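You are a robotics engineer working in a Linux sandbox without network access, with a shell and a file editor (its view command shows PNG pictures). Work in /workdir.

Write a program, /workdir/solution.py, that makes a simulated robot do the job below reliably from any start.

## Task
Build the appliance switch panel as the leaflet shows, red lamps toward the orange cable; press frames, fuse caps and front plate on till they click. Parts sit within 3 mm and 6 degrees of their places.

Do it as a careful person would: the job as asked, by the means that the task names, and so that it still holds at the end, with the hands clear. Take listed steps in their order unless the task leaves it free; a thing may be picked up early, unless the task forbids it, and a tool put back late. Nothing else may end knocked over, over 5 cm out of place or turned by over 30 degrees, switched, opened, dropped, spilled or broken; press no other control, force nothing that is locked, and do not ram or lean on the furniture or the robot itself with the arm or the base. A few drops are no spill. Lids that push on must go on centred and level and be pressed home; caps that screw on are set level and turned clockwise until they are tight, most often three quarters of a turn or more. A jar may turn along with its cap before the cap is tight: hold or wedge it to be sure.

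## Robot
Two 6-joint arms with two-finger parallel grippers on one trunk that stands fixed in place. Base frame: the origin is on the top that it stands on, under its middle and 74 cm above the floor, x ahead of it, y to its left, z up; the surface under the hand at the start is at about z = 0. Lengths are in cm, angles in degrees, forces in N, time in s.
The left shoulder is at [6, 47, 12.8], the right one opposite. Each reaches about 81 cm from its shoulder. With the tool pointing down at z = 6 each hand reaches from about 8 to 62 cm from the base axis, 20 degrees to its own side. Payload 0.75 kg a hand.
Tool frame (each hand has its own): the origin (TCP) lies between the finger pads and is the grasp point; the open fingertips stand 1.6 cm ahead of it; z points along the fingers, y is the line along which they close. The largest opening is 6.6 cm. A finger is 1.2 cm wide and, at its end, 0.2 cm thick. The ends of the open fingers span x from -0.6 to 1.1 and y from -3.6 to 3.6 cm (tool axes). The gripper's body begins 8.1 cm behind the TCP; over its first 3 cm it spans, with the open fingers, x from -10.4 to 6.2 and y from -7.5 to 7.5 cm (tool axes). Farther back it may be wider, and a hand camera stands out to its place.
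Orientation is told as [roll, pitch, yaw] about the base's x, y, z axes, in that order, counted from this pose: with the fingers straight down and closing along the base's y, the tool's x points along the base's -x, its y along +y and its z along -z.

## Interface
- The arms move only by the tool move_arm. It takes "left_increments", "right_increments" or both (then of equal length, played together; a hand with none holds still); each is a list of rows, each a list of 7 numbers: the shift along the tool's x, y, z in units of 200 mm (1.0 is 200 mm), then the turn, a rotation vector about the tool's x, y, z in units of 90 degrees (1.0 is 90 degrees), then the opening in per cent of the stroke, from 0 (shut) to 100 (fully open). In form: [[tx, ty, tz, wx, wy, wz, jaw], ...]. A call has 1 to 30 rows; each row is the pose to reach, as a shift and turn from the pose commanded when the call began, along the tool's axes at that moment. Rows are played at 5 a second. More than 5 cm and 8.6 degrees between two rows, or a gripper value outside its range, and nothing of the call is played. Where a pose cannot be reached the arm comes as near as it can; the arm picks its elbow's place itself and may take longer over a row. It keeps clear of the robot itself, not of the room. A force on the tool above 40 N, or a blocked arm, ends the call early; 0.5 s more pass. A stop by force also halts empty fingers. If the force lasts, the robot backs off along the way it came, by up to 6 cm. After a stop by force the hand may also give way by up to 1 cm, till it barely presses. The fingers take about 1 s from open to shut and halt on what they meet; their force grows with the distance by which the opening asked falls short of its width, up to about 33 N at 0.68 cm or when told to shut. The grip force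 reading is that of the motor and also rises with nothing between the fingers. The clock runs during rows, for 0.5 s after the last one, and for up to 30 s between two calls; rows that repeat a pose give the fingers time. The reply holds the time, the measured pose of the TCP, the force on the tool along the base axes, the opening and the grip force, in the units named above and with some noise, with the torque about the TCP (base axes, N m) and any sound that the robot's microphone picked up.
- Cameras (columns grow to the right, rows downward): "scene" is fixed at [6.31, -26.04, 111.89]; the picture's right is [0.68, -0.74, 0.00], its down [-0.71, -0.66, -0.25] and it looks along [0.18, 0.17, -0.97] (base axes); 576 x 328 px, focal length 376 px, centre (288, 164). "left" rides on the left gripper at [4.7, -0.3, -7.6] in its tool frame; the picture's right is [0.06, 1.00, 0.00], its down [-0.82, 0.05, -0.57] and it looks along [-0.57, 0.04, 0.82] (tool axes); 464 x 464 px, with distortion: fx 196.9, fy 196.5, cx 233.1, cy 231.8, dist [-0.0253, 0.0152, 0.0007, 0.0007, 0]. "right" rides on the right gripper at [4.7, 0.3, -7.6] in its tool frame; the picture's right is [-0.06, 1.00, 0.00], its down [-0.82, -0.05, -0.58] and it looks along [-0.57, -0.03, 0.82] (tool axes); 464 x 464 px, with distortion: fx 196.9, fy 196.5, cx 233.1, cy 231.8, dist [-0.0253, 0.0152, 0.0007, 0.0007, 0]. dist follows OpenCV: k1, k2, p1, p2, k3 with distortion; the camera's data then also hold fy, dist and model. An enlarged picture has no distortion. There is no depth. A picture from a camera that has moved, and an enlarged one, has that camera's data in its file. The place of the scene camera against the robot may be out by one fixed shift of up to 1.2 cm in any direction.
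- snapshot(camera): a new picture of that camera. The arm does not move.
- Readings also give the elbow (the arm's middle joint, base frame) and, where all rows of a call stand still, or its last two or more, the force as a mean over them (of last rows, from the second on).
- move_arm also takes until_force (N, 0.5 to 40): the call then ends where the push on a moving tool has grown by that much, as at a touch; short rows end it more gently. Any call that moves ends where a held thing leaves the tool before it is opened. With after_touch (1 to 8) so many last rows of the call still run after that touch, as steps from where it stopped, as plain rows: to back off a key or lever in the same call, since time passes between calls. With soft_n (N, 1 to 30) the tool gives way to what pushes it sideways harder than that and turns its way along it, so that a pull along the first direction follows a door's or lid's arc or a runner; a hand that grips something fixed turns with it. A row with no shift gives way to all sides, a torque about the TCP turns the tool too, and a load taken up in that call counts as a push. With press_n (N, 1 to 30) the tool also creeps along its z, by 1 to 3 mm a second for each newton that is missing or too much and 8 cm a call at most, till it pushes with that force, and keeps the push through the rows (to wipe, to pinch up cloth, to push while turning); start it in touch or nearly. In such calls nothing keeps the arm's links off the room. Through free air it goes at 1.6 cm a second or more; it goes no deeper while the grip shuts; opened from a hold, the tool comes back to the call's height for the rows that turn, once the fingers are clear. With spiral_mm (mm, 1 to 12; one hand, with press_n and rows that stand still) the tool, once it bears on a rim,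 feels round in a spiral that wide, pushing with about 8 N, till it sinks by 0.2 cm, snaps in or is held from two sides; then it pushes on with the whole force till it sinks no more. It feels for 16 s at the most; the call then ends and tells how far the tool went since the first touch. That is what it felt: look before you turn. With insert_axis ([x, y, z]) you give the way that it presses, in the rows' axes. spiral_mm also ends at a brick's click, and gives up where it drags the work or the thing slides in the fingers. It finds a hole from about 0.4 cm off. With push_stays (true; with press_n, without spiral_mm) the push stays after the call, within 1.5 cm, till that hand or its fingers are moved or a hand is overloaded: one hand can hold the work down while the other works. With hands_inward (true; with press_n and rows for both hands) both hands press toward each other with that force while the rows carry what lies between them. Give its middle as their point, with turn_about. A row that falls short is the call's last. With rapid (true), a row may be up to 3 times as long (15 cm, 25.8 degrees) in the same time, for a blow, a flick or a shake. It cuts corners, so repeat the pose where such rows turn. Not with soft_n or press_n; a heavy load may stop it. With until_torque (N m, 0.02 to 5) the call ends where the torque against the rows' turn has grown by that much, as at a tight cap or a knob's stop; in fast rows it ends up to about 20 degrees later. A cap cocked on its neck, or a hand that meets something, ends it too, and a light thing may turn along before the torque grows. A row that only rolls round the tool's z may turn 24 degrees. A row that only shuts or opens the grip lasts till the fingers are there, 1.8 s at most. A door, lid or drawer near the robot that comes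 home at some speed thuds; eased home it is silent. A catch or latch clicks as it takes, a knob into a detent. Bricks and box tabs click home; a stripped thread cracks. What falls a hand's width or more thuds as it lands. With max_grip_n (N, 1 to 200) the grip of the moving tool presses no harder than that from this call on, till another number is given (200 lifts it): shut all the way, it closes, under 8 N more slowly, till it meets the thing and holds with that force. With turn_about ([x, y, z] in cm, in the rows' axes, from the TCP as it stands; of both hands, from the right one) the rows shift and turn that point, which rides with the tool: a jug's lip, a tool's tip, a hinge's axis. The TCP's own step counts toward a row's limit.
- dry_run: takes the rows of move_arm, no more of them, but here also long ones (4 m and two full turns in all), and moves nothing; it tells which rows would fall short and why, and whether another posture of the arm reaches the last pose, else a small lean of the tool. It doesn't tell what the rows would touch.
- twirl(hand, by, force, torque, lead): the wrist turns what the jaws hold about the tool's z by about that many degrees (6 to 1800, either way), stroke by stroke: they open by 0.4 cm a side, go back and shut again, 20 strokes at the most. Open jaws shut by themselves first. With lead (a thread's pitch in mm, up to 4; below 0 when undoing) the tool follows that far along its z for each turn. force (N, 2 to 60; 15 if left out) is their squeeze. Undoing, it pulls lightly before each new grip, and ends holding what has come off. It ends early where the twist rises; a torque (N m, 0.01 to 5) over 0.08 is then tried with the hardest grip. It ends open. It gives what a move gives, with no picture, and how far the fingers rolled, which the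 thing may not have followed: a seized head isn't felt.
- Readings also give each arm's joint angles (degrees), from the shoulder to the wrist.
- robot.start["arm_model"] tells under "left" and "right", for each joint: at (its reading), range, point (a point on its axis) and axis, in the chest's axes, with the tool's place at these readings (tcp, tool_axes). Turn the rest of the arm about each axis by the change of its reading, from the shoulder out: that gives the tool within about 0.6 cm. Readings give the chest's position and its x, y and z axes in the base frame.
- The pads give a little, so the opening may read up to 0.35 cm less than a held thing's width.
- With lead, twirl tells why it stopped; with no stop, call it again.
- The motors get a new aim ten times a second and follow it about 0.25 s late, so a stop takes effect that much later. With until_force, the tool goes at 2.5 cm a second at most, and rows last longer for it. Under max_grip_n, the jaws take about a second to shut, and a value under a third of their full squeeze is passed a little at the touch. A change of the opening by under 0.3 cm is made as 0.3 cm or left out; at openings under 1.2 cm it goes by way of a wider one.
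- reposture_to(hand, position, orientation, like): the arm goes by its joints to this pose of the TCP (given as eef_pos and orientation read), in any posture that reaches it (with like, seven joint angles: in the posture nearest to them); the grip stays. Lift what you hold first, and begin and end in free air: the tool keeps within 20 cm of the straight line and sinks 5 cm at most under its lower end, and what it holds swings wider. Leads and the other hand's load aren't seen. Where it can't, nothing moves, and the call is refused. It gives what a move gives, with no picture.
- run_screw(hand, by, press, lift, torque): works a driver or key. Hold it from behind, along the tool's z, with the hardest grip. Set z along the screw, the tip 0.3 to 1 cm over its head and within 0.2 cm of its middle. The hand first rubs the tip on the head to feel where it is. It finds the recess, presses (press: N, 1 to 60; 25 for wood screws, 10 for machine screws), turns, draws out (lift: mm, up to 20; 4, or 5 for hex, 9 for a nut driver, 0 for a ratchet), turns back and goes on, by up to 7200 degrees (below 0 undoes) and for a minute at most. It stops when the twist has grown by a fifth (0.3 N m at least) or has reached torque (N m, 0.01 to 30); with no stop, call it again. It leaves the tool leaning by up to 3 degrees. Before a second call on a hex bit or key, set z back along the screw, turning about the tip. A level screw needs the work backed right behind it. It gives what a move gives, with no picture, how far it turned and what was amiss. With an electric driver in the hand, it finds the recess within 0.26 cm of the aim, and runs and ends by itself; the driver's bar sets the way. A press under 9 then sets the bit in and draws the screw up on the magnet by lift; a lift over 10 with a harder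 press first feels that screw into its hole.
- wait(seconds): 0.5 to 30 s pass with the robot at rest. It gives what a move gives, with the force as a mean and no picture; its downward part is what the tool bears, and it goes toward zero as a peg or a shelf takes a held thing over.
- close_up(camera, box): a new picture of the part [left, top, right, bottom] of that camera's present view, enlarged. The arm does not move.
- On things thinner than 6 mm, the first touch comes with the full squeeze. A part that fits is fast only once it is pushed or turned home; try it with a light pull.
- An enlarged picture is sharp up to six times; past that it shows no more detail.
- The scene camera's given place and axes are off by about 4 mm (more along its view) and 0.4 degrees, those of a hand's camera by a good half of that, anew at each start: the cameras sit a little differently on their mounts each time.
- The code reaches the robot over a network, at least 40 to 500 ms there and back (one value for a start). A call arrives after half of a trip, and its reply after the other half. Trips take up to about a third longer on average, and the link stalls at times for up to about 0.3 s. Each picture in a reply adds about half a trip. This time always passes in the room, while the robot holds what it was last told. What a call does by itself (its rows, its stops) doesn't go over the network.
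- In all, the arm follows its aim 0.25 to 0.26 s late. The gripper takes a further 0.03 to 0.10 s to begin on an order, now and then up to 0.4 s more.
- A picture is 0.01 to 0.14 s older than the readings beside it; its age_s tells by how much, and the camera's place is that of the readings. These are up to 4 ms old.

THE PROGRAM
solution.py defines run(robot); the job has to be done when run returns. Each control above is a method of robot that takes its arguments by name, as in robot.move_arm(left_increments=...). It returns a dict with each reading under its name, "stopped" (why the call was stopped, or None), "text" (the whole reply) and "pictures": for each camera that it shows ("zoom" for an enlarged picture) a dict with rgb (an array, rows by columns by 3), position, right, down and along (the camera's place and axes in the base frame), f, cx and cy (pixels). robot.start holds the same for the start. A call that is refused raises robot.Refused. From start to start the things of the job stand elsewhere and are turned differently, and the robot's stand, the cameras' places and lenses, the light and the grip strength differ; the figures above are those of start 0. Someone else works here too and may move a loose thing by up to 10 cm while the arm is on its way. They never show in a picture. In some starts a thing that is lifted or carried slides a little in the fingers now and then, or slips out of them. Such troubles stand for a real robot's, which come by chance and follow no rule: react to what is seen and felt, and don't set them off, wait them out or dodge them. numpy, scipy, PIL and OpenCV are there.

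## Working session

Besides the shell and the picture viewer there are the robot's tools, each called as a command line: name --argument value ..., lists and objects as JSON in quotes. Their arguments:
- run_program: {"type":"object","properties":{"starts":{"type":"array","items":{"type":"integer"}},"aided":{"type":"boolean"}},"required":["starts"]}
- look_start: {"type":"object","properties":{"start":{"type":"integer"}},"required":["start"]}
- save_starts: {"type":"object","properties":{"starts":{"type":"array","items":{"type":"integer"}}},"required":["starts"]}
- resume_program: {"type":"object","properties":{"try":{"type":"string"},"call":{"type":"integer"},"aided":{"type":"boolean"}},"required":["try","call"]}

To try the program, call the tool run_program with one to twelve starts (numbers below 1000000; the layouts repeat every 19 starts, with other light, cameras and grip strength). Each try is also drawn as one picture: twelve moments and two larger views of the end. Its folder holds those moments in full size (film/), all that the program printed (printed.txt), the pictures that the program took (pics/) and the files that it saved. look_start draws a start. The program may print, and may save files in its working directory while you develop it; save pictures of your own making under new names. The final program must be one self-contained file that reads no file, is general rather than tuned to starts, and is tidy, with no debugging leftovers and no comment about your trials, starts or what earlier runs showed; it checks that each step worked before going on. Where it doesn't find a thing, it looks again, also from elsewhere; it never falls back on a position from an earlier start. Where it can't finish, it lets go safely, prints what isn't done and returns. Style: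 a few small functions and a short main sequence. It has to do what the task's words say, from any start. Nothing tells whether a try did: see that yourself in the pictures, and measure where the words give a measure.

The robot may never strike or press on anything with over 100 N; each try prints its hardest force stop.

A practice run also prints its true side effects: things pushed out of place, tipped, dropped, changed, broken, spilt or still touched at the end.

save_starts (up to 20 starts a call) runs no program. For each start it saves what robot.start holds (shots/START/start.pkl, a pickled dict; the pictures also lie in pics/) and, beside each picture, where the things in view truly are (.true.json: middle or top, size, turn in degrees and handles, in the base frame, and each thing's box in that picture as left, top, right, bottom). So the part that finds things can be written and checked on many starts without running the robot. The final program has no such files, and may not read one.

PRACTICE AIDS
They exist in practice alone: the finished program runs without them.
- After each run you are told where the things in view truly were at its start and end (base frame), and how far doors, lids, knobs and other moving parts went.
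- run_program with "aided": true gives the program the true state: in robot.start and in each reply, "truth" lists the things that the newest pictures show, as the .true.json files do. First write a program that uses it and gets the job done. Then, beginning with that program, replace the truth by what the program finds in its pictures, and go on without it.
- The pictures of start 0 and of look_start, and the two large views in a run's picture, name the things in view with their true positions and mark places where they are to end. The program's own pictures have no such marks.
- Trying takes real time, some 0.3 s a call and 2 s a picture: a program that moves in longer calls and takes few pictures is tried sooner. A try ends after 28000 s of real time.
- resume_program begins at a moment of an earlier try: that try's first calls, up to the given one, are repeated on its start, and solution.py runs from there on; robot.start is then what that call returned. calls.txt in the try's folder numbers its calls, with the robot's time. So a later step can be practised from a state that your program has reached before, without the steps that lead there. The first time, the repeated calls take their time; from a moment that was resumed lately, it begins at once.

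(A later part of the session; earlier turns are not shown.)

run_program --starts '[0,2,3,4,6,7,8,9,10,11,12,13]'

```text
start 0: the program ran to its end; ended at 77 s after 44 calls; force stops 0; side effects: none; picture: runs/017_start0/film.png
truly, at the start (base frame, cm): fridge switch module middle [24.0, 22.5, 3.1], turned -33.0 degrees; fuse module middle [34.3, -24.0, 3.3], turned -86.0 degrees; cartridge fuse middle [23.0, -25.1, 2.5], turned -90.0 degrees; hood switch module middle [28.0, 5.9, 3.1], turned -122.0 degrees; fuse module middle [31.2, -49.8, 3.3], turned -121.0 degrees; cartridge fuse middle [23.0, -32.3, 2.5], turned -90.0 degrees; washer switch module middle [14.9, -5.2, 1.9], turned 76.0 degrees; fuse module middle [34.5, -29.1, 3.3], turned -72.0 degrees; cartridge fuse middle [23.0, -28.7, 2.5], turned -90.0 degrees; hob switch module middle [21.6, 33.1, 3.1], turned 55.0 degrees; fuse module middle [47.5, -32.2, 3.3], turned 90.0 degrees; cartridge fuse middle [23.0, -35.9, 2.5], turned -90.0 degrees; grid frame middle [45.5, 12.0, 2.3], turned -90.0 degrees; grid frame middle [36.7, 12.0, 2.3], turned -90.0 degrees; fuse cap middle [27.7, -24.0, 2.1], turned -90.0 degrees; fuse cap middle [27.7, -29.2, 2.1], turned -90.0 degrees
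truly, at the end (base frame, cm): fridge switch module middle [24.0, 22.5, 3.1], turned -33.0 degrees; fuse module middle [34.3, -24.0, 3.3], turned -86.0 degrees; cartridge fuse middle [23.0, -25.1, 2.5], turned -90.0 degrees; hood switch module middle [28.0, 5.9, 3.1], turned -122.0 degrees; fuse module middle [31.2, -49.8, 3.3], turned -121.0 degrees; cartridge fuse middle [23.0, -32.3, 2.5], turned -90.0 degrees; washer switch module middle [14.9, -5.2, 1.9], turned 76.0 degrees; fuse module middle [34.5, -29.1, 3.3], turned -72.0 degrees; cartridge fuse middle [23.0, -28.7, 2.5], turned -90.0 degrees; hob switch module middle [21.6, 33.1, 3.1], turned 55.0 degrees; fuse module middle [47.5, -32.2, 3.3], turned 90.0 degrees; cartridge fuse middle [23.0, -35.9, 2.5], turned -90.0 degrees; grid frame middle [45.5, 12.0, 2.3], turned -90.0 degrees; grid frame middle [36.7, 12.0, 2.3], turned -90.0 degrees; fuse cap middle [27.7, -24.0, 2.1], turned -90.0 degrees; fuse cap middle [27.7, -29.2, 2.1], turned -90.0 degrees

start 2: the program ran to its end; ended at 68 s after 44 calls; force stops 0; side effects: none; picture: runs/017_start2/film.png
truly, at the start (base frame, cm): fridge switch module middle [16.4, 15.3, 1.9], turned 75.0 degrees; fuse module middle [37.1, -22.0, 3.3], turned 102.0 degrees; cartridge fuse middle [23.0, -15.1, 2.5], turned -90.0 degrees; fuse module middle [45.9, -21.7, 3.3], turned 72.0 degrees; cartridge fuse middle [23.0, -22.3, 2.5], turned -90.0 degrees; washer switch module middle [26.9, 36.7, 3.1], turned -77.0 degrees; fuse module middle [30.6, -39.3, 3.3], turned 77.0 degrees; cartridge fuse middle [23.0, -18.7, 2.5], turned -90.0 degrees; hob switch module middle [27.5, 22.8, 3.1], turned -77.0 degrees; fuse module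 middle [34.7, -32.3, 3.3], turned -171.0 degrees; cartridge fuse middle [23.0, -25.9, 2.5], turned -90.0 degrees; grid frame middle [45.5, 22.0, 2.3], turned -90.0 degrees; grid frame middle [36.7, 22.0, 2.3], turned -90.0 degrees; fuse cap middle [27.7, -14.0, 2.1], turned -90.0 degrees; fuse cap middle [27.7, -19.2, 2.1], turned -90.0 degrees; fuse cap middle [27.7, -24.4, 2.1], turned -90.0 degrees
truly, at the end (base frame, cm): fridge switch module middle [16.4, 15.3, 1.9], turned 75.0 degrees; fuse module middle [37.1, -22.0, 3.3], turned 102.0 degrees; cartridge fuse middle [23.0, -15.1, 2.5], turned -90.0 degrees; hood switch module middle [14.8, 33.7, 1.2], turned -147.0 degrees; fuse module middle [45.9, -21.7, 3.3], turned 72.0 degrees; cartridge fuse middle [23.0, -22.3, 2.5], turned -90.0 degrees; washer switch module middle [26.9, 36.7, 3.1], turned -77.0 degrees; fuse module middle [30.6, -39.3, 3.3], turned 77.0 degrees; cartridge fuse middle [23.0, -18.7, 2.5], turned -90.0 degrees; hob switch module middle [27.5, 22.8, 3.1], turned -77.0 degrees; fuse module middle [34.7, -32.3, 3.3], turned -171.0 degrees; cartridge fuse middle [23.0, -25.9, 2.5], turned -90.0 degrees; grid frame middle [45.5, 22.0, 2.3], turned -90.0 degrees; grid frame middle [36.7, 22.0, 2.3], turned -90.0 degrees; fuse cap middle [27.7, -14.0, 2.1], turned -90.0 degrees; fuse cap middle [27.7, -19.2, 2.1], turned -90.0 degrees

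start 3: the program ran to its end; ended at 70 s after 44 calls; force stops 0; side effects: none; picture: runs/017_start3/film.png
truly, at the start (base frame, cm): fridge switch module middle [20.2, 12.9, 3.1], turned 158.0 degrees; fuse module middle [34.3, -14.0, 3.3], turned -86.0 degrees; cartridge fuse middle [23.0, -15.1, 2.5], turned -90.0 degrees; hood switch module middle [20.5, 28.4, 3.1], turned 91.0 degrees; fuse module middle [36.2, -19.6, 3.3], turned -113.0 degrees; cartridge fuse middle [23.0, -22.3, 2.5], turned -90.0 degrees; washer switch module middle [13.7, 6.0, 1.9], turned -71.0 degrees; fuse module middle [31.1, -40.3, 3.3], turned 50.0 degrees; cartridge fuse middle [23.0, -18.7, 2.5], turned -90.0 degrees; hob switch module middle [24.7, 19.0, 3.1], turned 82.0 degrees; fuse module middle [32.3, -30.2, 3.3], turned 15.0 degrees; cartridge fuse middle [23.0, -25.9, 2.5], turned -90.0 degrees; grid frame middle [45.5, 22.0, 2.3], turned -90.0 degrees; grid frame middle [36.7, 22.0, 2.3], turned -90.0 degrees; fuse cap middle [27.7, -14.0, 2.1], turned -90.0 degrees; fuse cap middle [27.7, -19.2, 2.1], turned -90.0 degrees
truly, at the end (base frame, cm): fridge switch module middle [20.2, 12.9, 3.1], turned 158.0 degrees; fuse module middle [34.3, -14.0, 3.3], turned -86.0 degrees; cartridge fuse middle [23.0, -15.1, 2.5], turned -90.0 degrees; hood switch module middle [20.5, 28.4, 3.1], turned 91.0 degrees; fuse module middle [36.2, -19.6, 3.3], turned -113.0 degrees; cartridge fuse middle [23.0, -22.3, 2.5], turned -90.0 degrees; washer switch module middle [13.7, 6.0, 1.9], turned -71.0 degrees; fuse module middle [31.1, -40.3, 3.3], turned 50.0 degrees; cartridge fuse middle [23.0, -18.7, 2.5], turned -90.0 degrees; hob switch module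 middle [24.7, 19.0, 3.1], turned 82.0 degrees; fuse module middle [32.3, -30.2, 3.3], turned 15.0 degrees; cartridge fuse middle [23.0, -25.9, 2.5], turned -90.0 degrees; grid frame middle [45.5, 22.0, 2.3], turned -90.0 degrees; grid frame middle [36.7, 22.0, 2.3], turned -90.0 degrees; fuse cap middle [27.7, -14.0, 2.1], turned -90.0 degrees; fuse cap middle [27.7, -19.2, 2.1], turned -90.0 degrees

start 4: the program ran to its end; ended at 71 s after 44 calls; force stops 0; side effects: none; picture: runs/017_start4/film.png
truly, at the start (base frame, cm): fridge switch module middle [17.2, 25.3, 2.4], turned -63.0 degrees; fuse module middle [34.3, -9.0, 3.3], turned -86.0 degrees; cartridge fuse middle [23.0, -10.1, 2.5], turned -90.0 degrees; hood switch module middle [15.5, 11.8, 1.2], turned -156.0 degrees; fuse module middle [35.7, -14.8, 3.3], turned -116.0 degrees; cartridge fuse middle [23.0, -17.3, 2.5], turned -90.0 degrees; washer switch module middle [16.3, -6.5, 1.9], turned -62.0 degrees; fuse module middle [32.2, -24.0, 3.3], turned 170.0 degrees; cartridge fuse middle [23.0, -13.7, 2.5], turned -90.0 degrees; hob switch module middle [20.1, 33.7, 3.1], turned -86.0 degrees; fuse module middle [32.5, -34.4, 3.3], turned 145.0 degrees; cartridge fuse middle [23.0, -20.9, 2.5], turned -90.0 degrees; grid frame middle [45.5, 27.0, 2.3], turned -90.0 degrees; grid frame middle [36.7, 27.0, 2.3], turned -90.0 degrees; fuse cap middle [27.7, -9.0, 2.1], turned -90.0 degrees; fuse cap middle [27.7, -14.2, 2.1], turned -90.0 degrees
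truly, at the end (base frame, cm): fridge switch module middle [17.2, 25.3, 2.4], turned -63.0 degrees; fuse module middle [34.3, -9.0, 3.3], turned -86.0 degrees; cartridge fuse middle [23.0, -10.1, 2.5], turned -90.0 degrees; hood switch module middle [15.5, 11.8, 1.2], turned -156.0 degrees; fuse module middle [35.7, -14.8, 3.3], turned -116.0 degrees; cartridge fuse middle [23.0, -17.3, 2.5], turned -90.0 degrees; washer switch module middle [16.3, -6.5, 1.9], turned -62.0 degrees; fuse module middle [32.2, -24.0, 3.3], turned 170.0 degrees; cartridge fuse middle [23.0, -13.7, 2.5], turned -90.0 degrees; hob switch module middle [20.1, 33.7, 3.1], turned -86.0 degrees; fuse module middle [32.5, -34.4, 3.3], turned 145.0 degrees; cartridge fuse middle [23.0, -20.9, 2.5], turned -90.0 degrees; grid frame middle [45.5, 27.0, 2.3], turned -90.0 degrees; grid frame middle [36.7, 27.0, 2.3], turned -90.0 degrees; fuse cap middle [27.7, -9.0, 2.1], turned -90.0 degrees; fuse cap middle [27.7, -14.2, 2.1], turned -90.0 degrees

start 6: the program ran to its end; ended at 80 s after 44 calls; force stops 0; side effects: none; picture: runs/017_start6/film.png
truly, at the start (base frame, cm): fridge switch module middle [15.0, 14.2, 1.9], turned 4.0 degrees; fuse module middle [34.3, -9.0, 3.3], turned -86.0 degrees; cartridge fuse middle [23.0, -10.1, 2.5], turned -90.0 degrees; hood switch module middle [26.8, 42.8, 3.1], turned -141.0 degrees; fuse module middle [33.9, -14.6, 3.3], turned -89.0 degrees; cartridge fuse middle [23.0, -17.3, 2.5], turned -90.0 degrees; washer switch module middle [17.4, 26.5, 2.4], turned 106.0 degrees; fuse module middle [34.3, -20.2, 3.3], turned -92.0 degrees; cartridge fuse middle [23.0, -13.7, 2.5], turned -90.0 degrees; hob switch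 module middle [15.7, 7.9, 1.2], turned 150.0 degrees; fuse module middle [33.5, -29.8, 3.3], turned 62.0 degrees; cartridge fuse middle [23.0, -20.9, 2.5], turned -90.0 degrees; grid frame middle [45.5, 27.0, 2.3], turned -90.0 degrees; grid frame middle [36.7, 27.0, 2.3], turned -90.0 degrees; fuse cap middle [27.7, -9.0, 2.1], turned -90.0 degrees; fuse cap middle [27.7, -14.2, 2.1], turned -90.0 degrees
truly, at the end (base frame, cm): fridge switch module middle [15.0, 14.2, 1.9], turned 4.0 degrees; fuse module middle [34.3, -9.0, 3.3], turned -86.0 degrees; hood switch module middle [26.8, 42.8, 3.1], turned -141.0 degrees; fuse module middle [33.9, -14.6, 3.3], turned -89.0 degrees; cartridge fuse middle [23.0, -17.3, 2.5], turned -90.0 degrees; washer switch module middle [17.4, 26.5, 2.4], turned 106.0 degrees; fuse module middle [34.3, -20.2, 3.3], turned -92.0 degrees; hob switch module middle [15.7, 7.9, 1.2], turned 150.0 degrees; fuse module middle [33.5, -29.8, 3.3], turned 62.0 degrees; cartridge fuse middle [23.0, -20.9, 2.5], turned -90.0 degrees; grid frame middle [45.5, 27.0, 2.3], turned -90.0 degrees; grid frame middle [36.7, 27.0, 2.3], turned -90.0 degrees; fuse cap middle [27.7, -9.0, 2.1], turned -90.0 degrees; fuse cap middle [27.7, -14.2, 2.1], turned -90.0 degrees; fuse cap middle [27.7, -19.4, 2.1], turned -90.0 degrees; fuse cap middle [27.7, -24.6, 2.1], turned -90.0 degrees

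start 7: the program ran to its end; ended at 65 s after 44 calls; force stops 0; side effects: none; picture: runs/017_start7/film.png
truly, at the start (base frame, cm): fridge switch module middle [13.3, 6.5, 1.9], turned 13.0 degrees; fuse module middle [32.3, -35.7, 3.3], turned -103.0 degrees; cartridge fuse middle [23.0, -15.1, 2.5], turned -90.0 degrees; hood switch module middle [15.3, 20.1, 1.9], turned -98.0 degrees; fuse module middle [35.2, -15.5, 3.3], turned 142.0 degrees; cartridge fuse middle [23.0, -22.3, 2.5], turned -90.0 degrees; washer switch module middle [22.0, 17.9, 3.1], turned -65.0 degrees; fuse module middle [34.3, -25.2, 3.3], turned -92.0 degrees; cartridge fuse middle [23.0, -18.7, 2.5], turned -90.0 degrees; hob switch module middle [21.3, 28.8, 3.1], turned -122.0 degrees; fuse module middle [33.9, -30.8, 3.3], turned -95.0 degrees; cartridge fuse middle [23.0, -25.9, 2.5], turned -90.0 degrees; grid frame middle [45.5, 22.0, 2.3], turned -90.0 degrees; grid frame middle [36.7, 22.0, 2.3], turned -90.0 degrees; fuse cap middle [27.7, -14.0, 2.1], turned -90.0 degrees; fuse cap middle [27.7, -19.2, 2.1], turned -90.0 degrees
truly, at the end (base frame, cm): fridge switch module middle [13.3, 6.5, 1.9], turned 13.0 degrees; fuse module middle [32.3, -35.7, 3.3], turned -103.0 degrees; cartridge fuse middle [23.0, -15.1, 2.5], turned -90.0 degrees; hood switch module middle [15.3, 20.1, 1.9], turned -98.0 degrees; fuse module middle [35.2, -15.5, 3.3], turned 142.0 degrees; cartridge fuse middle [23.0, -22.3, 2.5], turned -90.0 degrees; washer switch module middle [22.0, 17.9, 3.1], turned -65.0 degrees; fuse module middle [34.3, -25.2, 3.3], turned -92.0 degrees; cartridge fuse middle [23.0, -18.7, 2.5], turned -90.0 degrees; hob switch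 module middle [21.3, 28.8, 3.1], turned -122.0 degrees; fuse module middle [33.9, -30.8, 3.3], turned -95.0 degrees; cartridge fuse middle [23.0, -25.9, 2.5], turned -90.0 degrees; grid frame middle [45.5, 22.0, 2.3], turned -90.0 degrees; grid frame middle [36.7, 22.0, 2.3], turned -90.0 degrees; fuse cap middle [27.7, -14.0, 2.1], turned -90.0 degrees; fuse cap middle [27.7, -19.2, 2.1], turned -90.0 degrees

start 8: the program ran to its end; ended at 64 s after 44 calls; force stops 0; side effects: none; picture: runs/017_start8/film.png
truly, at the start (base frame, cm): fridge switch module middle [26.6, 30.4, 3.1], turned -80.0 degrees; fuse module middle [33.5, -18.5, 3.3], turned -149.0 degrees; cartridge fuse middle [23.0, -15.1, 2.5], turned -90.0 degrees; hood switch module middle [19.9, 11.5, 3.1], turned -60.0 degrees; fuse module middle [31.2, -36.6, 3.3], turned 115.0 degrees; washer switch module middle [16.5, 26.9, 1.2], turned 167.0 degrees; fuse module middle [34.3, -25.2, 3.3], turned -92.0 degrees; cartridge fuse middle [23.0, -18.7, 2.5], turned -90.0 degrees; hob switch module middle [19.7, 1.0, 3.1], turned 58.0 degrees; fuse module middle [33.9, -30.8, 3.3], turned -95.0 degrees; grid frame middle [45.5, 22.0, 2.3], turned -90.0 degrees; grid frame middle [36.7, 22.0, 2.3], turned -90.0 degrees; fuse cap middle [27.7, -14.0, 2.1], turned -90.0 degrees; fuse cap middle [27.7, -19.2, 2.1], turned -90.0 degrees; fuse cap middle [27.7, -24.4, 2.1], turned -90.0 degrees; fuse cap middle [27.7, -29.6, 2.1], turned -90.0 degrees
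truly, at the end (base frame, cm): fridge switch module middle [26.6, 30.4, 3.1], turned -80.0 degrees; fuse module middle [33.5, -18.5, 3.3], turned -149.0 degrees; cartridge fuse middle [23.0, -15.1, 2.5], turned -90.0 degrees; hood switch module middle [19.9, 11.5, 3.1], turned -60.0 degrees; fuse module middle [31.2, -36.6, 3.3], turned 115.0 degrees; cartridge fuse middle [23.0, -22.3, 2.5], turned -90.0 degrees; washer switch module middle [16.5, 26.9, 1.2], turned 167.0 degrees; fuse module middle [34.3, -25.2, 3.3], turned -92.0 degrees; cartridge fuse middle [23.0, -18.7, 2.5], turned -90.0 degrees; hob switch module middle [19.7, 1.0, 3.1], turned 58.0 degrees; fuse module middle [33.9, -30.8, 3.3], turned -95.0 degrees; cartridge fuse middle [23.0, -25.9, 2.5], turned -90.0 degrees; grid frame middle [45.5, 22.0, 2.3], turned -90.0 degrees; grid frame middle [36.7, 22.0, 2.3], turned -90.0 degrees; fuse cap middle [27.7, -14.0, 2.1], turned -90.0 degrees; fuse cap middle [27.7, -19.2, 2.1], turned -90.0 degrees

start 9: the program ran to its end; ended at 68 s after 44 calls; force stops 0; side effects: none; picture: runs/017_start9/film.png
truly, at the start (base frame, cm): fridge switch module middle [17.3, -3.1, 1.9], turned 14.0 degrees; fuse module middle [34.3, -14.0, 3.3], turned -86.0 degrees; hood switch module middle [23.7, 18.0, 3.1], turned -81.0 degrees; fuse module middle [33.9, -19.6, 3.3], turned -89.0 degrees; washer switch module middle [13.5, 16.8, 1.9], turned -19.0 degrees; fuse module middle [33.4, -25.6, 3.3], turned 113.0 degrees; hob switch module middle [22.2, 22.4, 3.1], turned 93.0 degrees; fuse module middle [31.1, -32.5, 3.3], turned 0.0 degrees; cartridge fuse middle [23.0, -25.9, 2.5], turned -90.0 degrees; grid frame middle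 [45.5, 22.0, 2.3], turned -90.0 degrees; grid frame middle [36.7, 22.0, 2.3], turned -90.0 degrees; fuse cap middle [27.7, -14.0, 2.1], turned -90.0 degrees; fuse cap middle [27.7, -19.2, 2.1], turned -90.0 degrees; fuse cap middle [27.7, -24.4, 2.1], turned -90.0 degrees; fuse cap middle [27.7, -29.6, 2.1], turned -90.0 degrees; front plate middle [45.5, -32.5, 3.9], turned -90.0 degrees
truly, at the end (base frame, cm): fridge switch module middle [17.3, -3.1, 1.9], turned 14.0 degrees; fuse module middle [34.3, -14.0, 3.3], turned -86.0 degrees; cartridge fuse middle [23.0, -15.1, 2.5], turned -90.0 degrees; hood switch module middle [23.7, 18.0, 3.1], turned -81.0 degrees; fuse module middle [33.9, -19.6, 3.3], turned -89.0 degrees; cartridge fuse middle [23.0, -22.3, 2.5], turned -90.0 degrees; washer switch module middle [13.5, 16.8, 1.9], turned -19.0 degrees; fuse module middle [33.4, -25.6, 3.3], turned 113.0 degrees; cartridge fuse middle [23.0, -18.7, 2.5], turned -90.0 degrees; hob switch module middle [22.2, 22.4, 3.1], turned 93.0 degrees; fuse module middle [31.1, -32.5, 3.3], turned 0.0 degrees; cartridge fuse middle [23.0, -25.9, 2.5], turned -90.0 degrees; grid frame middle [45.5, 22.0, 2.3], turned -90.0 degrees; grid frame middle [36.7, 22.0, 2.3], turned -90.0 degrees; fuse cap middle [27.7, -14.0, 2.1], turned -90.0 degrees; fuse cap middle [27.7, -19.2, 2.1], turned -90.0 degrees

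start 10: the program ran to its end; ended at 82 s after 44 calls; force stops 0; side effects: none; picture: runs/017_start10/film.png
truly, at the start (base frame, cm): fridge switch module middle [29.2, 33.8, 3.1], turned -165.0 degrees; fuse module middle [42.1, -31.2, 3.3], turned -42.0 degrees; cartridge fuse middle [23.0, -25.1, 2.5], turned -90.0 degrees; hood switch module middle [21.4, 20.2, 3.1], turned 83.0 degrees; fuse module middle [35.1, -30.9, 3.3], turned -99.0 degrees; cartridge fuse middle [23.0, -32.3, 2.5], turned -90.0 degrees; washer switch module middle [14.5, -14.9, 1.9], turned -13.0 degrees; fuse module middle [33.9, -23.4, 3.3], turned -177.0 degrees; cartridge fuse middle [23.0, -28.7, 2.5], turned -90.0 degrees; hob switch module middle [15.7, 30.0, 1.2], turned 148.0 degrees; fuse module middle [34.5, -38.1, 3.3], turned 9.0 degrees; cartridge fuse middle [23.0, -35.9, 2.5], turned -90.0 degrees; grid frame middle [45.5, 12.0, 2.3], turned -90.0 degrees; grid frame middle [36.7, 12.0, 2.3], turned -90.0 degrees; fuse cap middle [27.7, -24.0, 2.1], turned -90.0 degrees; fuse cap middle [27.7, -29.2, 2.1], turned -90.0 degrees
truly, at the end (base frame, cm): fridge switch module middle [29.2, 33.8, 3.1], turned -165.0 degrees; fuse module middle [42.1, -31.2, 3.3], turned -42.0 degrees; cartridge fuse middle [23.0, -25.1, 2.5], turned -90.0 degrees; hood switch module middle [21.4, 20.2, 3.1], turned 83.0 degrees; fuse module middle [35.1, -30.9, 3.3], turned -99.0 degrees; cartridge fuse middle [23.0, -32.3, 2.5], turned -90.0 degrees; washer switch module middle [14.5, -14.9, 1.9], turned -13.0 degrees; fuse module middle [33.9, -23.4, 3.3], turned -177.0 degrees; cartridge fuse middle [23.0, -28.7, 2.5], turned -90.0 degrees; hob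 switch module middle [15.7, 30.0, 1.2], turned 148.0 degrees; fuse module middle [34.5, -38.1, 3.3], turned 9.0 degrees; cartridge fuse middle [23.0, -35.9, 2.5], turned -90.0 degrees; grid frame middle [45.5, 12.0, 2.3], turned -90.0 degrees; grid frame middle [36.7, 12.0, 2.3], turned -90.0 degrees; fuse cap middle [27.7, -24.0, 2.1], turned -90.0 degrees; fuse cap middle [27.7, -29.2, 2.1], turned -90.0 degrees

start 11: the program ran to its end; ended at 66 s after 44 calls; force stops 0; side effects: none; picture: runs/017_start11/film.png
truly, at the start (base frame, cm): fridge switch module middle [15.7, 0.4, 1.9], turned -18.0 degrees; fuse module middle [34.3, -24.0, 3.3], turned -86.0 degrees; cartridge fuse middle [23.0, -25.1, 2.5], turned -90.0 degrees; hood switch module middle [26.5, 9.1, 3.1], turned -130.0 degrees; fuse module middle [43.7, -31.4, 3.3], turned -117.0 degrees; cartridge fuse middle [23.0, -32.3, 2.5], turned -90.0 degrees; washer switch module middle [16.1, 11.9, 1.9], turned 166.0 degrees; fuse module middle [30.5, -49.9, 3.3], turned 69.0 degrees; cartridge fuse middle [23.0, -28.7, 2.5], turned -90.0 degrees; hob switch module middle [17.6, 27.2, 2.4], turned 84.0 degrees; fuse module middle [34.1, -43.0, 3.3], turned -95.0 degrees; cartridge fuse middle [23.0, -35.9, 2.5], turned -90.0 degrees; grid frame middle [45.5, 12.0, 2.3], turned -90.0 degrees; grid frame middle [36.7, 12.0, 2.3], turned -90.0 degrees; fuse cap middle [27.7, -24.0, 2.1], turned -90.0 degrees; fuse cap middle [27.7, -29.2, 2.1], turned -90.0 degrees
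truly, at the end (base frame, cm): fridge switch module middle [15.7, 0.4, 1.9], turned -18.0 degrees; fuse module middle [34.3, -24.0, 3.3], turned -86.0 degrees; cartridge fuse middle [23.0, -25.1, 2.5], turned -90.0 degrees; hood switch module middle [26.5, 9.1, 3.1], turned -130.0 degrees; fuse module middle [43.7, -31.4, 3.3], turned -117.0 degrees; cartridge fuse middle [23.0, -32.3, 2.5], turned -90.0 degrees; washer switch module middle [16.1, 11.9, 1.9], turned 166.0 degrees; fuse module middle [30.5, -49.9, 3.3], turned 69.0 degrees; cartridge fuse middle [23.0, -28.7, 2.5], turned -90.0 degrees; hob switch module middle [17.6, 27.2, 2.4], turned 84.0 degrees; fuse module middle [34.1, -43.0, 3.3], turned -95.0 degrees; cartridge fuse middle [23.0, -35.9, 2.5], turned -90.0 degrees; grid frame middle [45.5, 12.0, 2.3], turned -90.0 degrees; grid frame middle [36.7, 12.0, 2.3], turned -90.0 degrees; fuse cap middle [27.7, -24.0, 2.1], turned -90.0 degrees; fuse cap middle [27.7, -29.2, 2.1], turned -90.0 degrees

start 12: the program ran to its end; ended at 67 s after 44 calls; force stops 0; side effects: none; picture: runs/017_start12/film.png
truly, at the start (base frame, cm): fridge switch module middle [22.8, 40.1, 3.1], turned -1.0 degrees; fuse module middle [32.5, -14.2, 3.3], turned 32.0 degrees; cartridge fuse middle [23.0, -15.1, 2.5], turned -90.0 degrees; hood switch module middle [28.0, 40.0, 3.1], turned 11.0 degrees; fuse module middle [33.9, -19.6, 3.3], turned -89.0 degrees; cartridge fuse middle [23.0, -22.3, 2.5], turned -90.0 degrees; washer switch module middle [16.0, 17.0, 2.3], turned -96.0 degrees; fuse module middle [30.3, -38.1, 3.3], turned 21.0 degrees; cartridge fuse middle [23.0, -18.7, 2.5], turned -90.0 degrees; hob switch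 module middle [17.2, 30.4, 2.4], turned -73.0 degrees; fuse module middle [33.8, -24.3, 3.3], turned -69.0 degrees; cartridge fuse middle [23.0, -25.9, 2.5], turned -90.0 degrees; grid frame middle [45.5, 22.0, 2.3], turned -90.0 degrees; grid frame middle [36.7, 22.0, 2.3], turned -90.0 degrees; fuse cap middle [27.7, -14.0, 2.1], turned -90.0 degrees; fuse cap middle [27.7, -19.2, 2.1], turned -90.0 degrees
truly, at the end (base frame, cm): fridge switch module middle [22.8, 40.1, 3.1], turned -1.0 degrees; fuse module middle [32.5, -14.2, 3.3], turned 32.0 degrees; cartridge fuse middle [23.0, -15.1, 2.5], turned -90.0 degrees; hood switch module middle [28.0, 40.0, 3.1], turned 11.0 degrees; fuse module middle [33.9, -19.6, 3.3], turned -89.0 degrees; cartridge fuse middle [23.0, -22.3, 2.5], turned -90.0 degrees; washer switch module middle [16.0, 17.0, 2.3], turned -96.0 degrees; fuse module middle [30.3, -38.1, 3.3], turned 21.0 degrees; cartridge fuse middle [23.0, -18.7, 2.5], turned -90.0 degrees; hob switch module middle [17.2, 30.4, 2.4], turned -73.0 degrees; fuse module middle [33.8, -24.3, 3.3], turned -69.0 degrees; cartridge fuse middle [23.0, -25.9, 2.5], turned -90.0 degrees; grid frame middle [45.5, 22.0, 2.3], turned -90.0 degrees; grid frame middle [36.7, 22.0, 2.3], turned -90.0 degrees; fuse cap middle [27.7, -14.0, 2.1], turned -90.0 degrees; fuse cap middle [27.7, -19.2, 2.1], turned -90.0 degrees

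start 13: the program ran to its end; ended at 71 s after 44 calls; force stops 0; side effects: none; picture: runs/017_start13/film.png
truly, at the start (base frame, cm): fridge switch module middle [20.0, 32.7, 3.1], turned -72.0 degrees; fuse module middle [34.3, -14.0, 3.3], turned -86.0 degrees; cartridge fuse middle [23.0, -15.1, 2.5], turned -90.0 degrees; hood switch module middle [23.7, 24.7, 3.1], turned -94.0 degrees; fuse module middle [33.9, -19.6, 3.3], turned -89.0 degrees; cartridge fuse middle [23.0, -22.3, 2.5], turned -90.0 degrees; washer switch module middle [13.1, -3.6, 1.9], turned -15.0 degrees; fuse module middle [34.3, -25.2, 3.3], turned -92.0 degrees; cartridge fuse middle [23.0, -18.7, 2.5], turned -90.0 degrees; hob switch module middle [16.8, 17.9, 2.3], turned -100.0 degrees; fuse module middle [31.8, -34.5, 3.3], turned -160.0 degrees; cartridge fuse middle [23.0, -25.9, 2.5], turned -90.0 degrees; grid frame middle [45.5, 22.0, 2.3], turned -90.0 degrees; grid frame middle [36.7, 22.0, 2.3], turned -90.0 degrees; fuse cap middle [27.7, -14.0, 2.1], turned -90.0 degrees; fuse cap middle [27.7, -19.2, 2.1], turned -90.0 degrees
truly, at the end (base frame, cm): fridge switch module middle [20.0, 32.7, 3.1], turned -72.0 degrees; fuse module middle [34.3, -14.0, 3.3], turned -86.0 degrees; cartridge fuse middle [23.0, -15.1, 2.5], turned -90.0 degrees; hood switch module middle [23.7, 24.7, 3.1], turned -94.0 degrees; fuse module middle [33.9, -19.6, 3.3], turned -89.0 degrees; cartridge fuse middle [23.0, -22.3, 2.5], turned -90.0 degrees; washer switch module middle [13.1, -3.6, 1.9], turned -15.0 degrees; fuse module middle [34.3, -25.2, 3.3], turned -92.0 degrees; cartridge fuse middle [23.0, -18.7, 2.5], turned -90.0 degrees; hob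 switch module middle [16.8, 17.9, 2.3], turned -100.0 degrees; fuse module middle [31.8, -34.5, 3.3], turned -160.0 degrees; cartridge fuse middle [23.0, -25.9, 2.5], turned -90.0 degrees; grid frame middle [45.5, 22.0, 2.3], turned -90.0 degrees; grid frame middle [36.7, 22.0, 2.3], turned -90.0 degrees; fuse cap middle [27.7, -14.0, 2.1], turned -90.0 degrees; fuse cap middle [27.7, -19.2, 2.1], turned -90.0 degrees
```

```bash
cd /workdir; ls; wc -l src/*; cat src/a_geom.py src/b_models.py
```

```text
__pycache__
dev.py
dims.py
fake.py
mont.py
pics
rb.py
runs
shots
solution.py
src
start0
truth_all.txt
   85 src/a_geom.py
   43 src/b_models.py
  182 src/c_vision.py
  139 src/d_arm.py
  449 total
import cv2
import numpy as np
from scipy.spatial import ConvexHull
from scipy.spatial.transform import Rotation

inv, norm = np.linalg.inv, np.linalg.norm


# ---------------------------------------------------------------- poses (4 x 4, cm and degrees)

def shift(x=0.0, y=0.0, z=0.0):
    pose = np.eye(4)
    pose[:3, 3] = x, y, z
    return pose


def turn(x=0.0, y=0.0, z=0.0):
    """The turn by a rotation vector."""
    pose = np.eye(4)
    pose[:3, :3] = cv2.Rodrigues(np.radians([float(x), float(y), float(z)]))[0]
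    return pose


def twist(v):
    """The pose for six numbers: a shift, then a rotation vector."""
    return shift(*v[:3]) @ turn(*v[3:])


def untwist(pose):
    return np.r_[pose[:3, 3], Rotation.from_matrix(pose[:3, :3]).as_rotvec(degrees=True)]


def apply(pose, points):
    return np.asarray(points, float) @ pose[:3, :3].T + pose[:3, 3]


def heading(pose):
    return np.degrees(np.arctan2(pose[1, 0], pose[0, 0]))


def angle(a, b):
    return np.degrees(np.arccos(np.clip(np.dot(a, b) / norm(a) / norm(b), -1, 1)))


def wrap(degrees, period=360):
    return (degrees + period / 2) % period - period / 2


DOWN = turn(y=180)


# ---------------------------------------------------------------- shapes made of convex solids

class Solid:
    """A convex body with its faces, its edges and the brightness that it may show."""

    def __init__(self, points, paint):
        self.points, self.paint = np.array(points, float), paint
        hull = ConvexHull(self.points)
        faces = hull.equations
        self.planes = faces[np.unique(faces.round(4) + 0.0, axis=0, return_index=True)[1]]
        edges = {tuple(sorted(np.delete(corners, k)))
                 for face, corners, around in zip(faces, hull.simplices, hull.neighbors)
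                 for k in range(3) if face[:3] @ faces[around[k], :3] < 0.9999}
        self.edges = self.points[np.array(sorted(edges))]


def block(x, y, z, paint):
    """A cuboid; a single number is a width about zero, a pair is a span."""
    spans = [(-s / 2, s / 2) if np.isscalar(s) else s for s in (x, y, z)]
    return Solid([(a, b, c) for a in spans[0] for b in spans[1] for c in spans[2]], paint)


def rod(profile, paint, x=0.0, y=0.0, sides=20):
    """A round body about the z axis from (radius, height) pairs."""
    around = np.arange(sides) * 2 * np.pi / sides
    return Solid([(x + r * np.cos(a), y + r * np.sin(a), z) for r, z in profile for a in around], paint)


def grid(length, width, z, xs, ys, paint):
    """A flat sheet with a window at each pair of the spans xs and ys."""
    x_cuts = [-length / 2, *np.ravel(xs), length / 2]
    y_cuts = [-width / 2, *np.ravel(ys), width / 2]
    return ([block(span, width, z, paint) for span in zip(x_cuts[::2], x_cuts[1::2])] +
            [block(row, span, z, paint) for row in xs for span in zip(y_cuts[::2], y_cuts[1::2])])
# ---------------------------------------------------------------- the parts

SHADES = dict(any=(.15, .75), white=(.7, .95), black=(.02, .22), grey=(.4, .65), brass=(.2, .9), brown=(.12, .3),
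              wood=(.3, .7), steel=(.2, .95), yellow=(.4, .7), red=(.2, .5), green=(.15, .4), blue=(.1, .4),
              orange=(.2, .6), finger=(0, .1))
SLOTS = (3.81, 1.27, -1.27, -3.81)


def windows(width):
    return [(y - width / 2, y + width / 2) for y in SLOTS[::-1]]


def module(paint, top):
    return [block(3.95, 2.16, (0, 2.15), "black"), block(5, 2.47, (2.15, 2.42), "white"),
            block(3.17, 2, (2.42, top), paint)]


def switch(paint):
    rocker = [(x, y, z) for y in (-.88, .88) for x, z in ((-1.58, 3.4), (.7, 3.4), (-1.58, 3.48), (.7, 3.63))]
    return module(paint, 3.48) + [block((.87, 1.41), 1.22, (3.48, 3.68), "red"), Solid(rocker, paint)]


def fuse(paint):
    return [rod([(.315, 0), (.315, .5)], "steel"), rod([(.3, .5), (.3, 2)], paint), rod([(.315, 2), (.315, 2.5)], "steel")]


BOX = ([block((-9.48, 11.47), 20.96, (-5.45, -3.7), "brown"), block(13.8, 10.8, (-3.7, -3.19), "white")] +
       grid(14.62, 14.61, (-3.7, 0), [(-6.9, 6.9)], [(-5.4, 5.4)], "white") +
       [rod([(.245, 0), (.245, .62), (.12, .92)], "brass", x, y, 12) for x in (-3, 3) for y in (-6.05, 6.05)])
FRAME = grid(5.7, 11.5, (0, .6), [(-2.06, 2.06)], windows(2.32), "grey") + [
    block(x, sorted((end * y0, end * y1)), (0, .6), "grey") for end in (-1, 1)
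    for x, y0, y1 in ((5.7, 6.37, 6.7), ((-2.85, -.31), 5.75, 6.37), ((.31, 2.85), 5.75, 6.37))]
HOLDER = module("white", 3.63) + [rod([(.53, 3.63), (.53, 4.08)], "brass")]
CAP = [rod([(.78, 0), (.78, 1.7)], "black")]
PLATE = (grid(14.6, 14.6, (1, 1.3), [(-4.7, -1.3), (1.3, 4.7)], windows(2.2), "steel") +
         grid(14.6, 14.6, (0, 1), [(-7.1, 7.1)], [(-7.1, 7.1)], "steel"))


def fingers(opening):
    """The front part of both fingers in the tool's frame."""
    return [Solid([(x, side * (opening / 2 + y), z) for x, y, z in
                   [(x, y, 1.6) for x in (-.256, .819) for y in (0, .02)] +
                   [(x, y, -2.5) for x in (-1.674, 1.62) for y in (.427, 1.871)]], "finger") for side in (-1, 1)]
```

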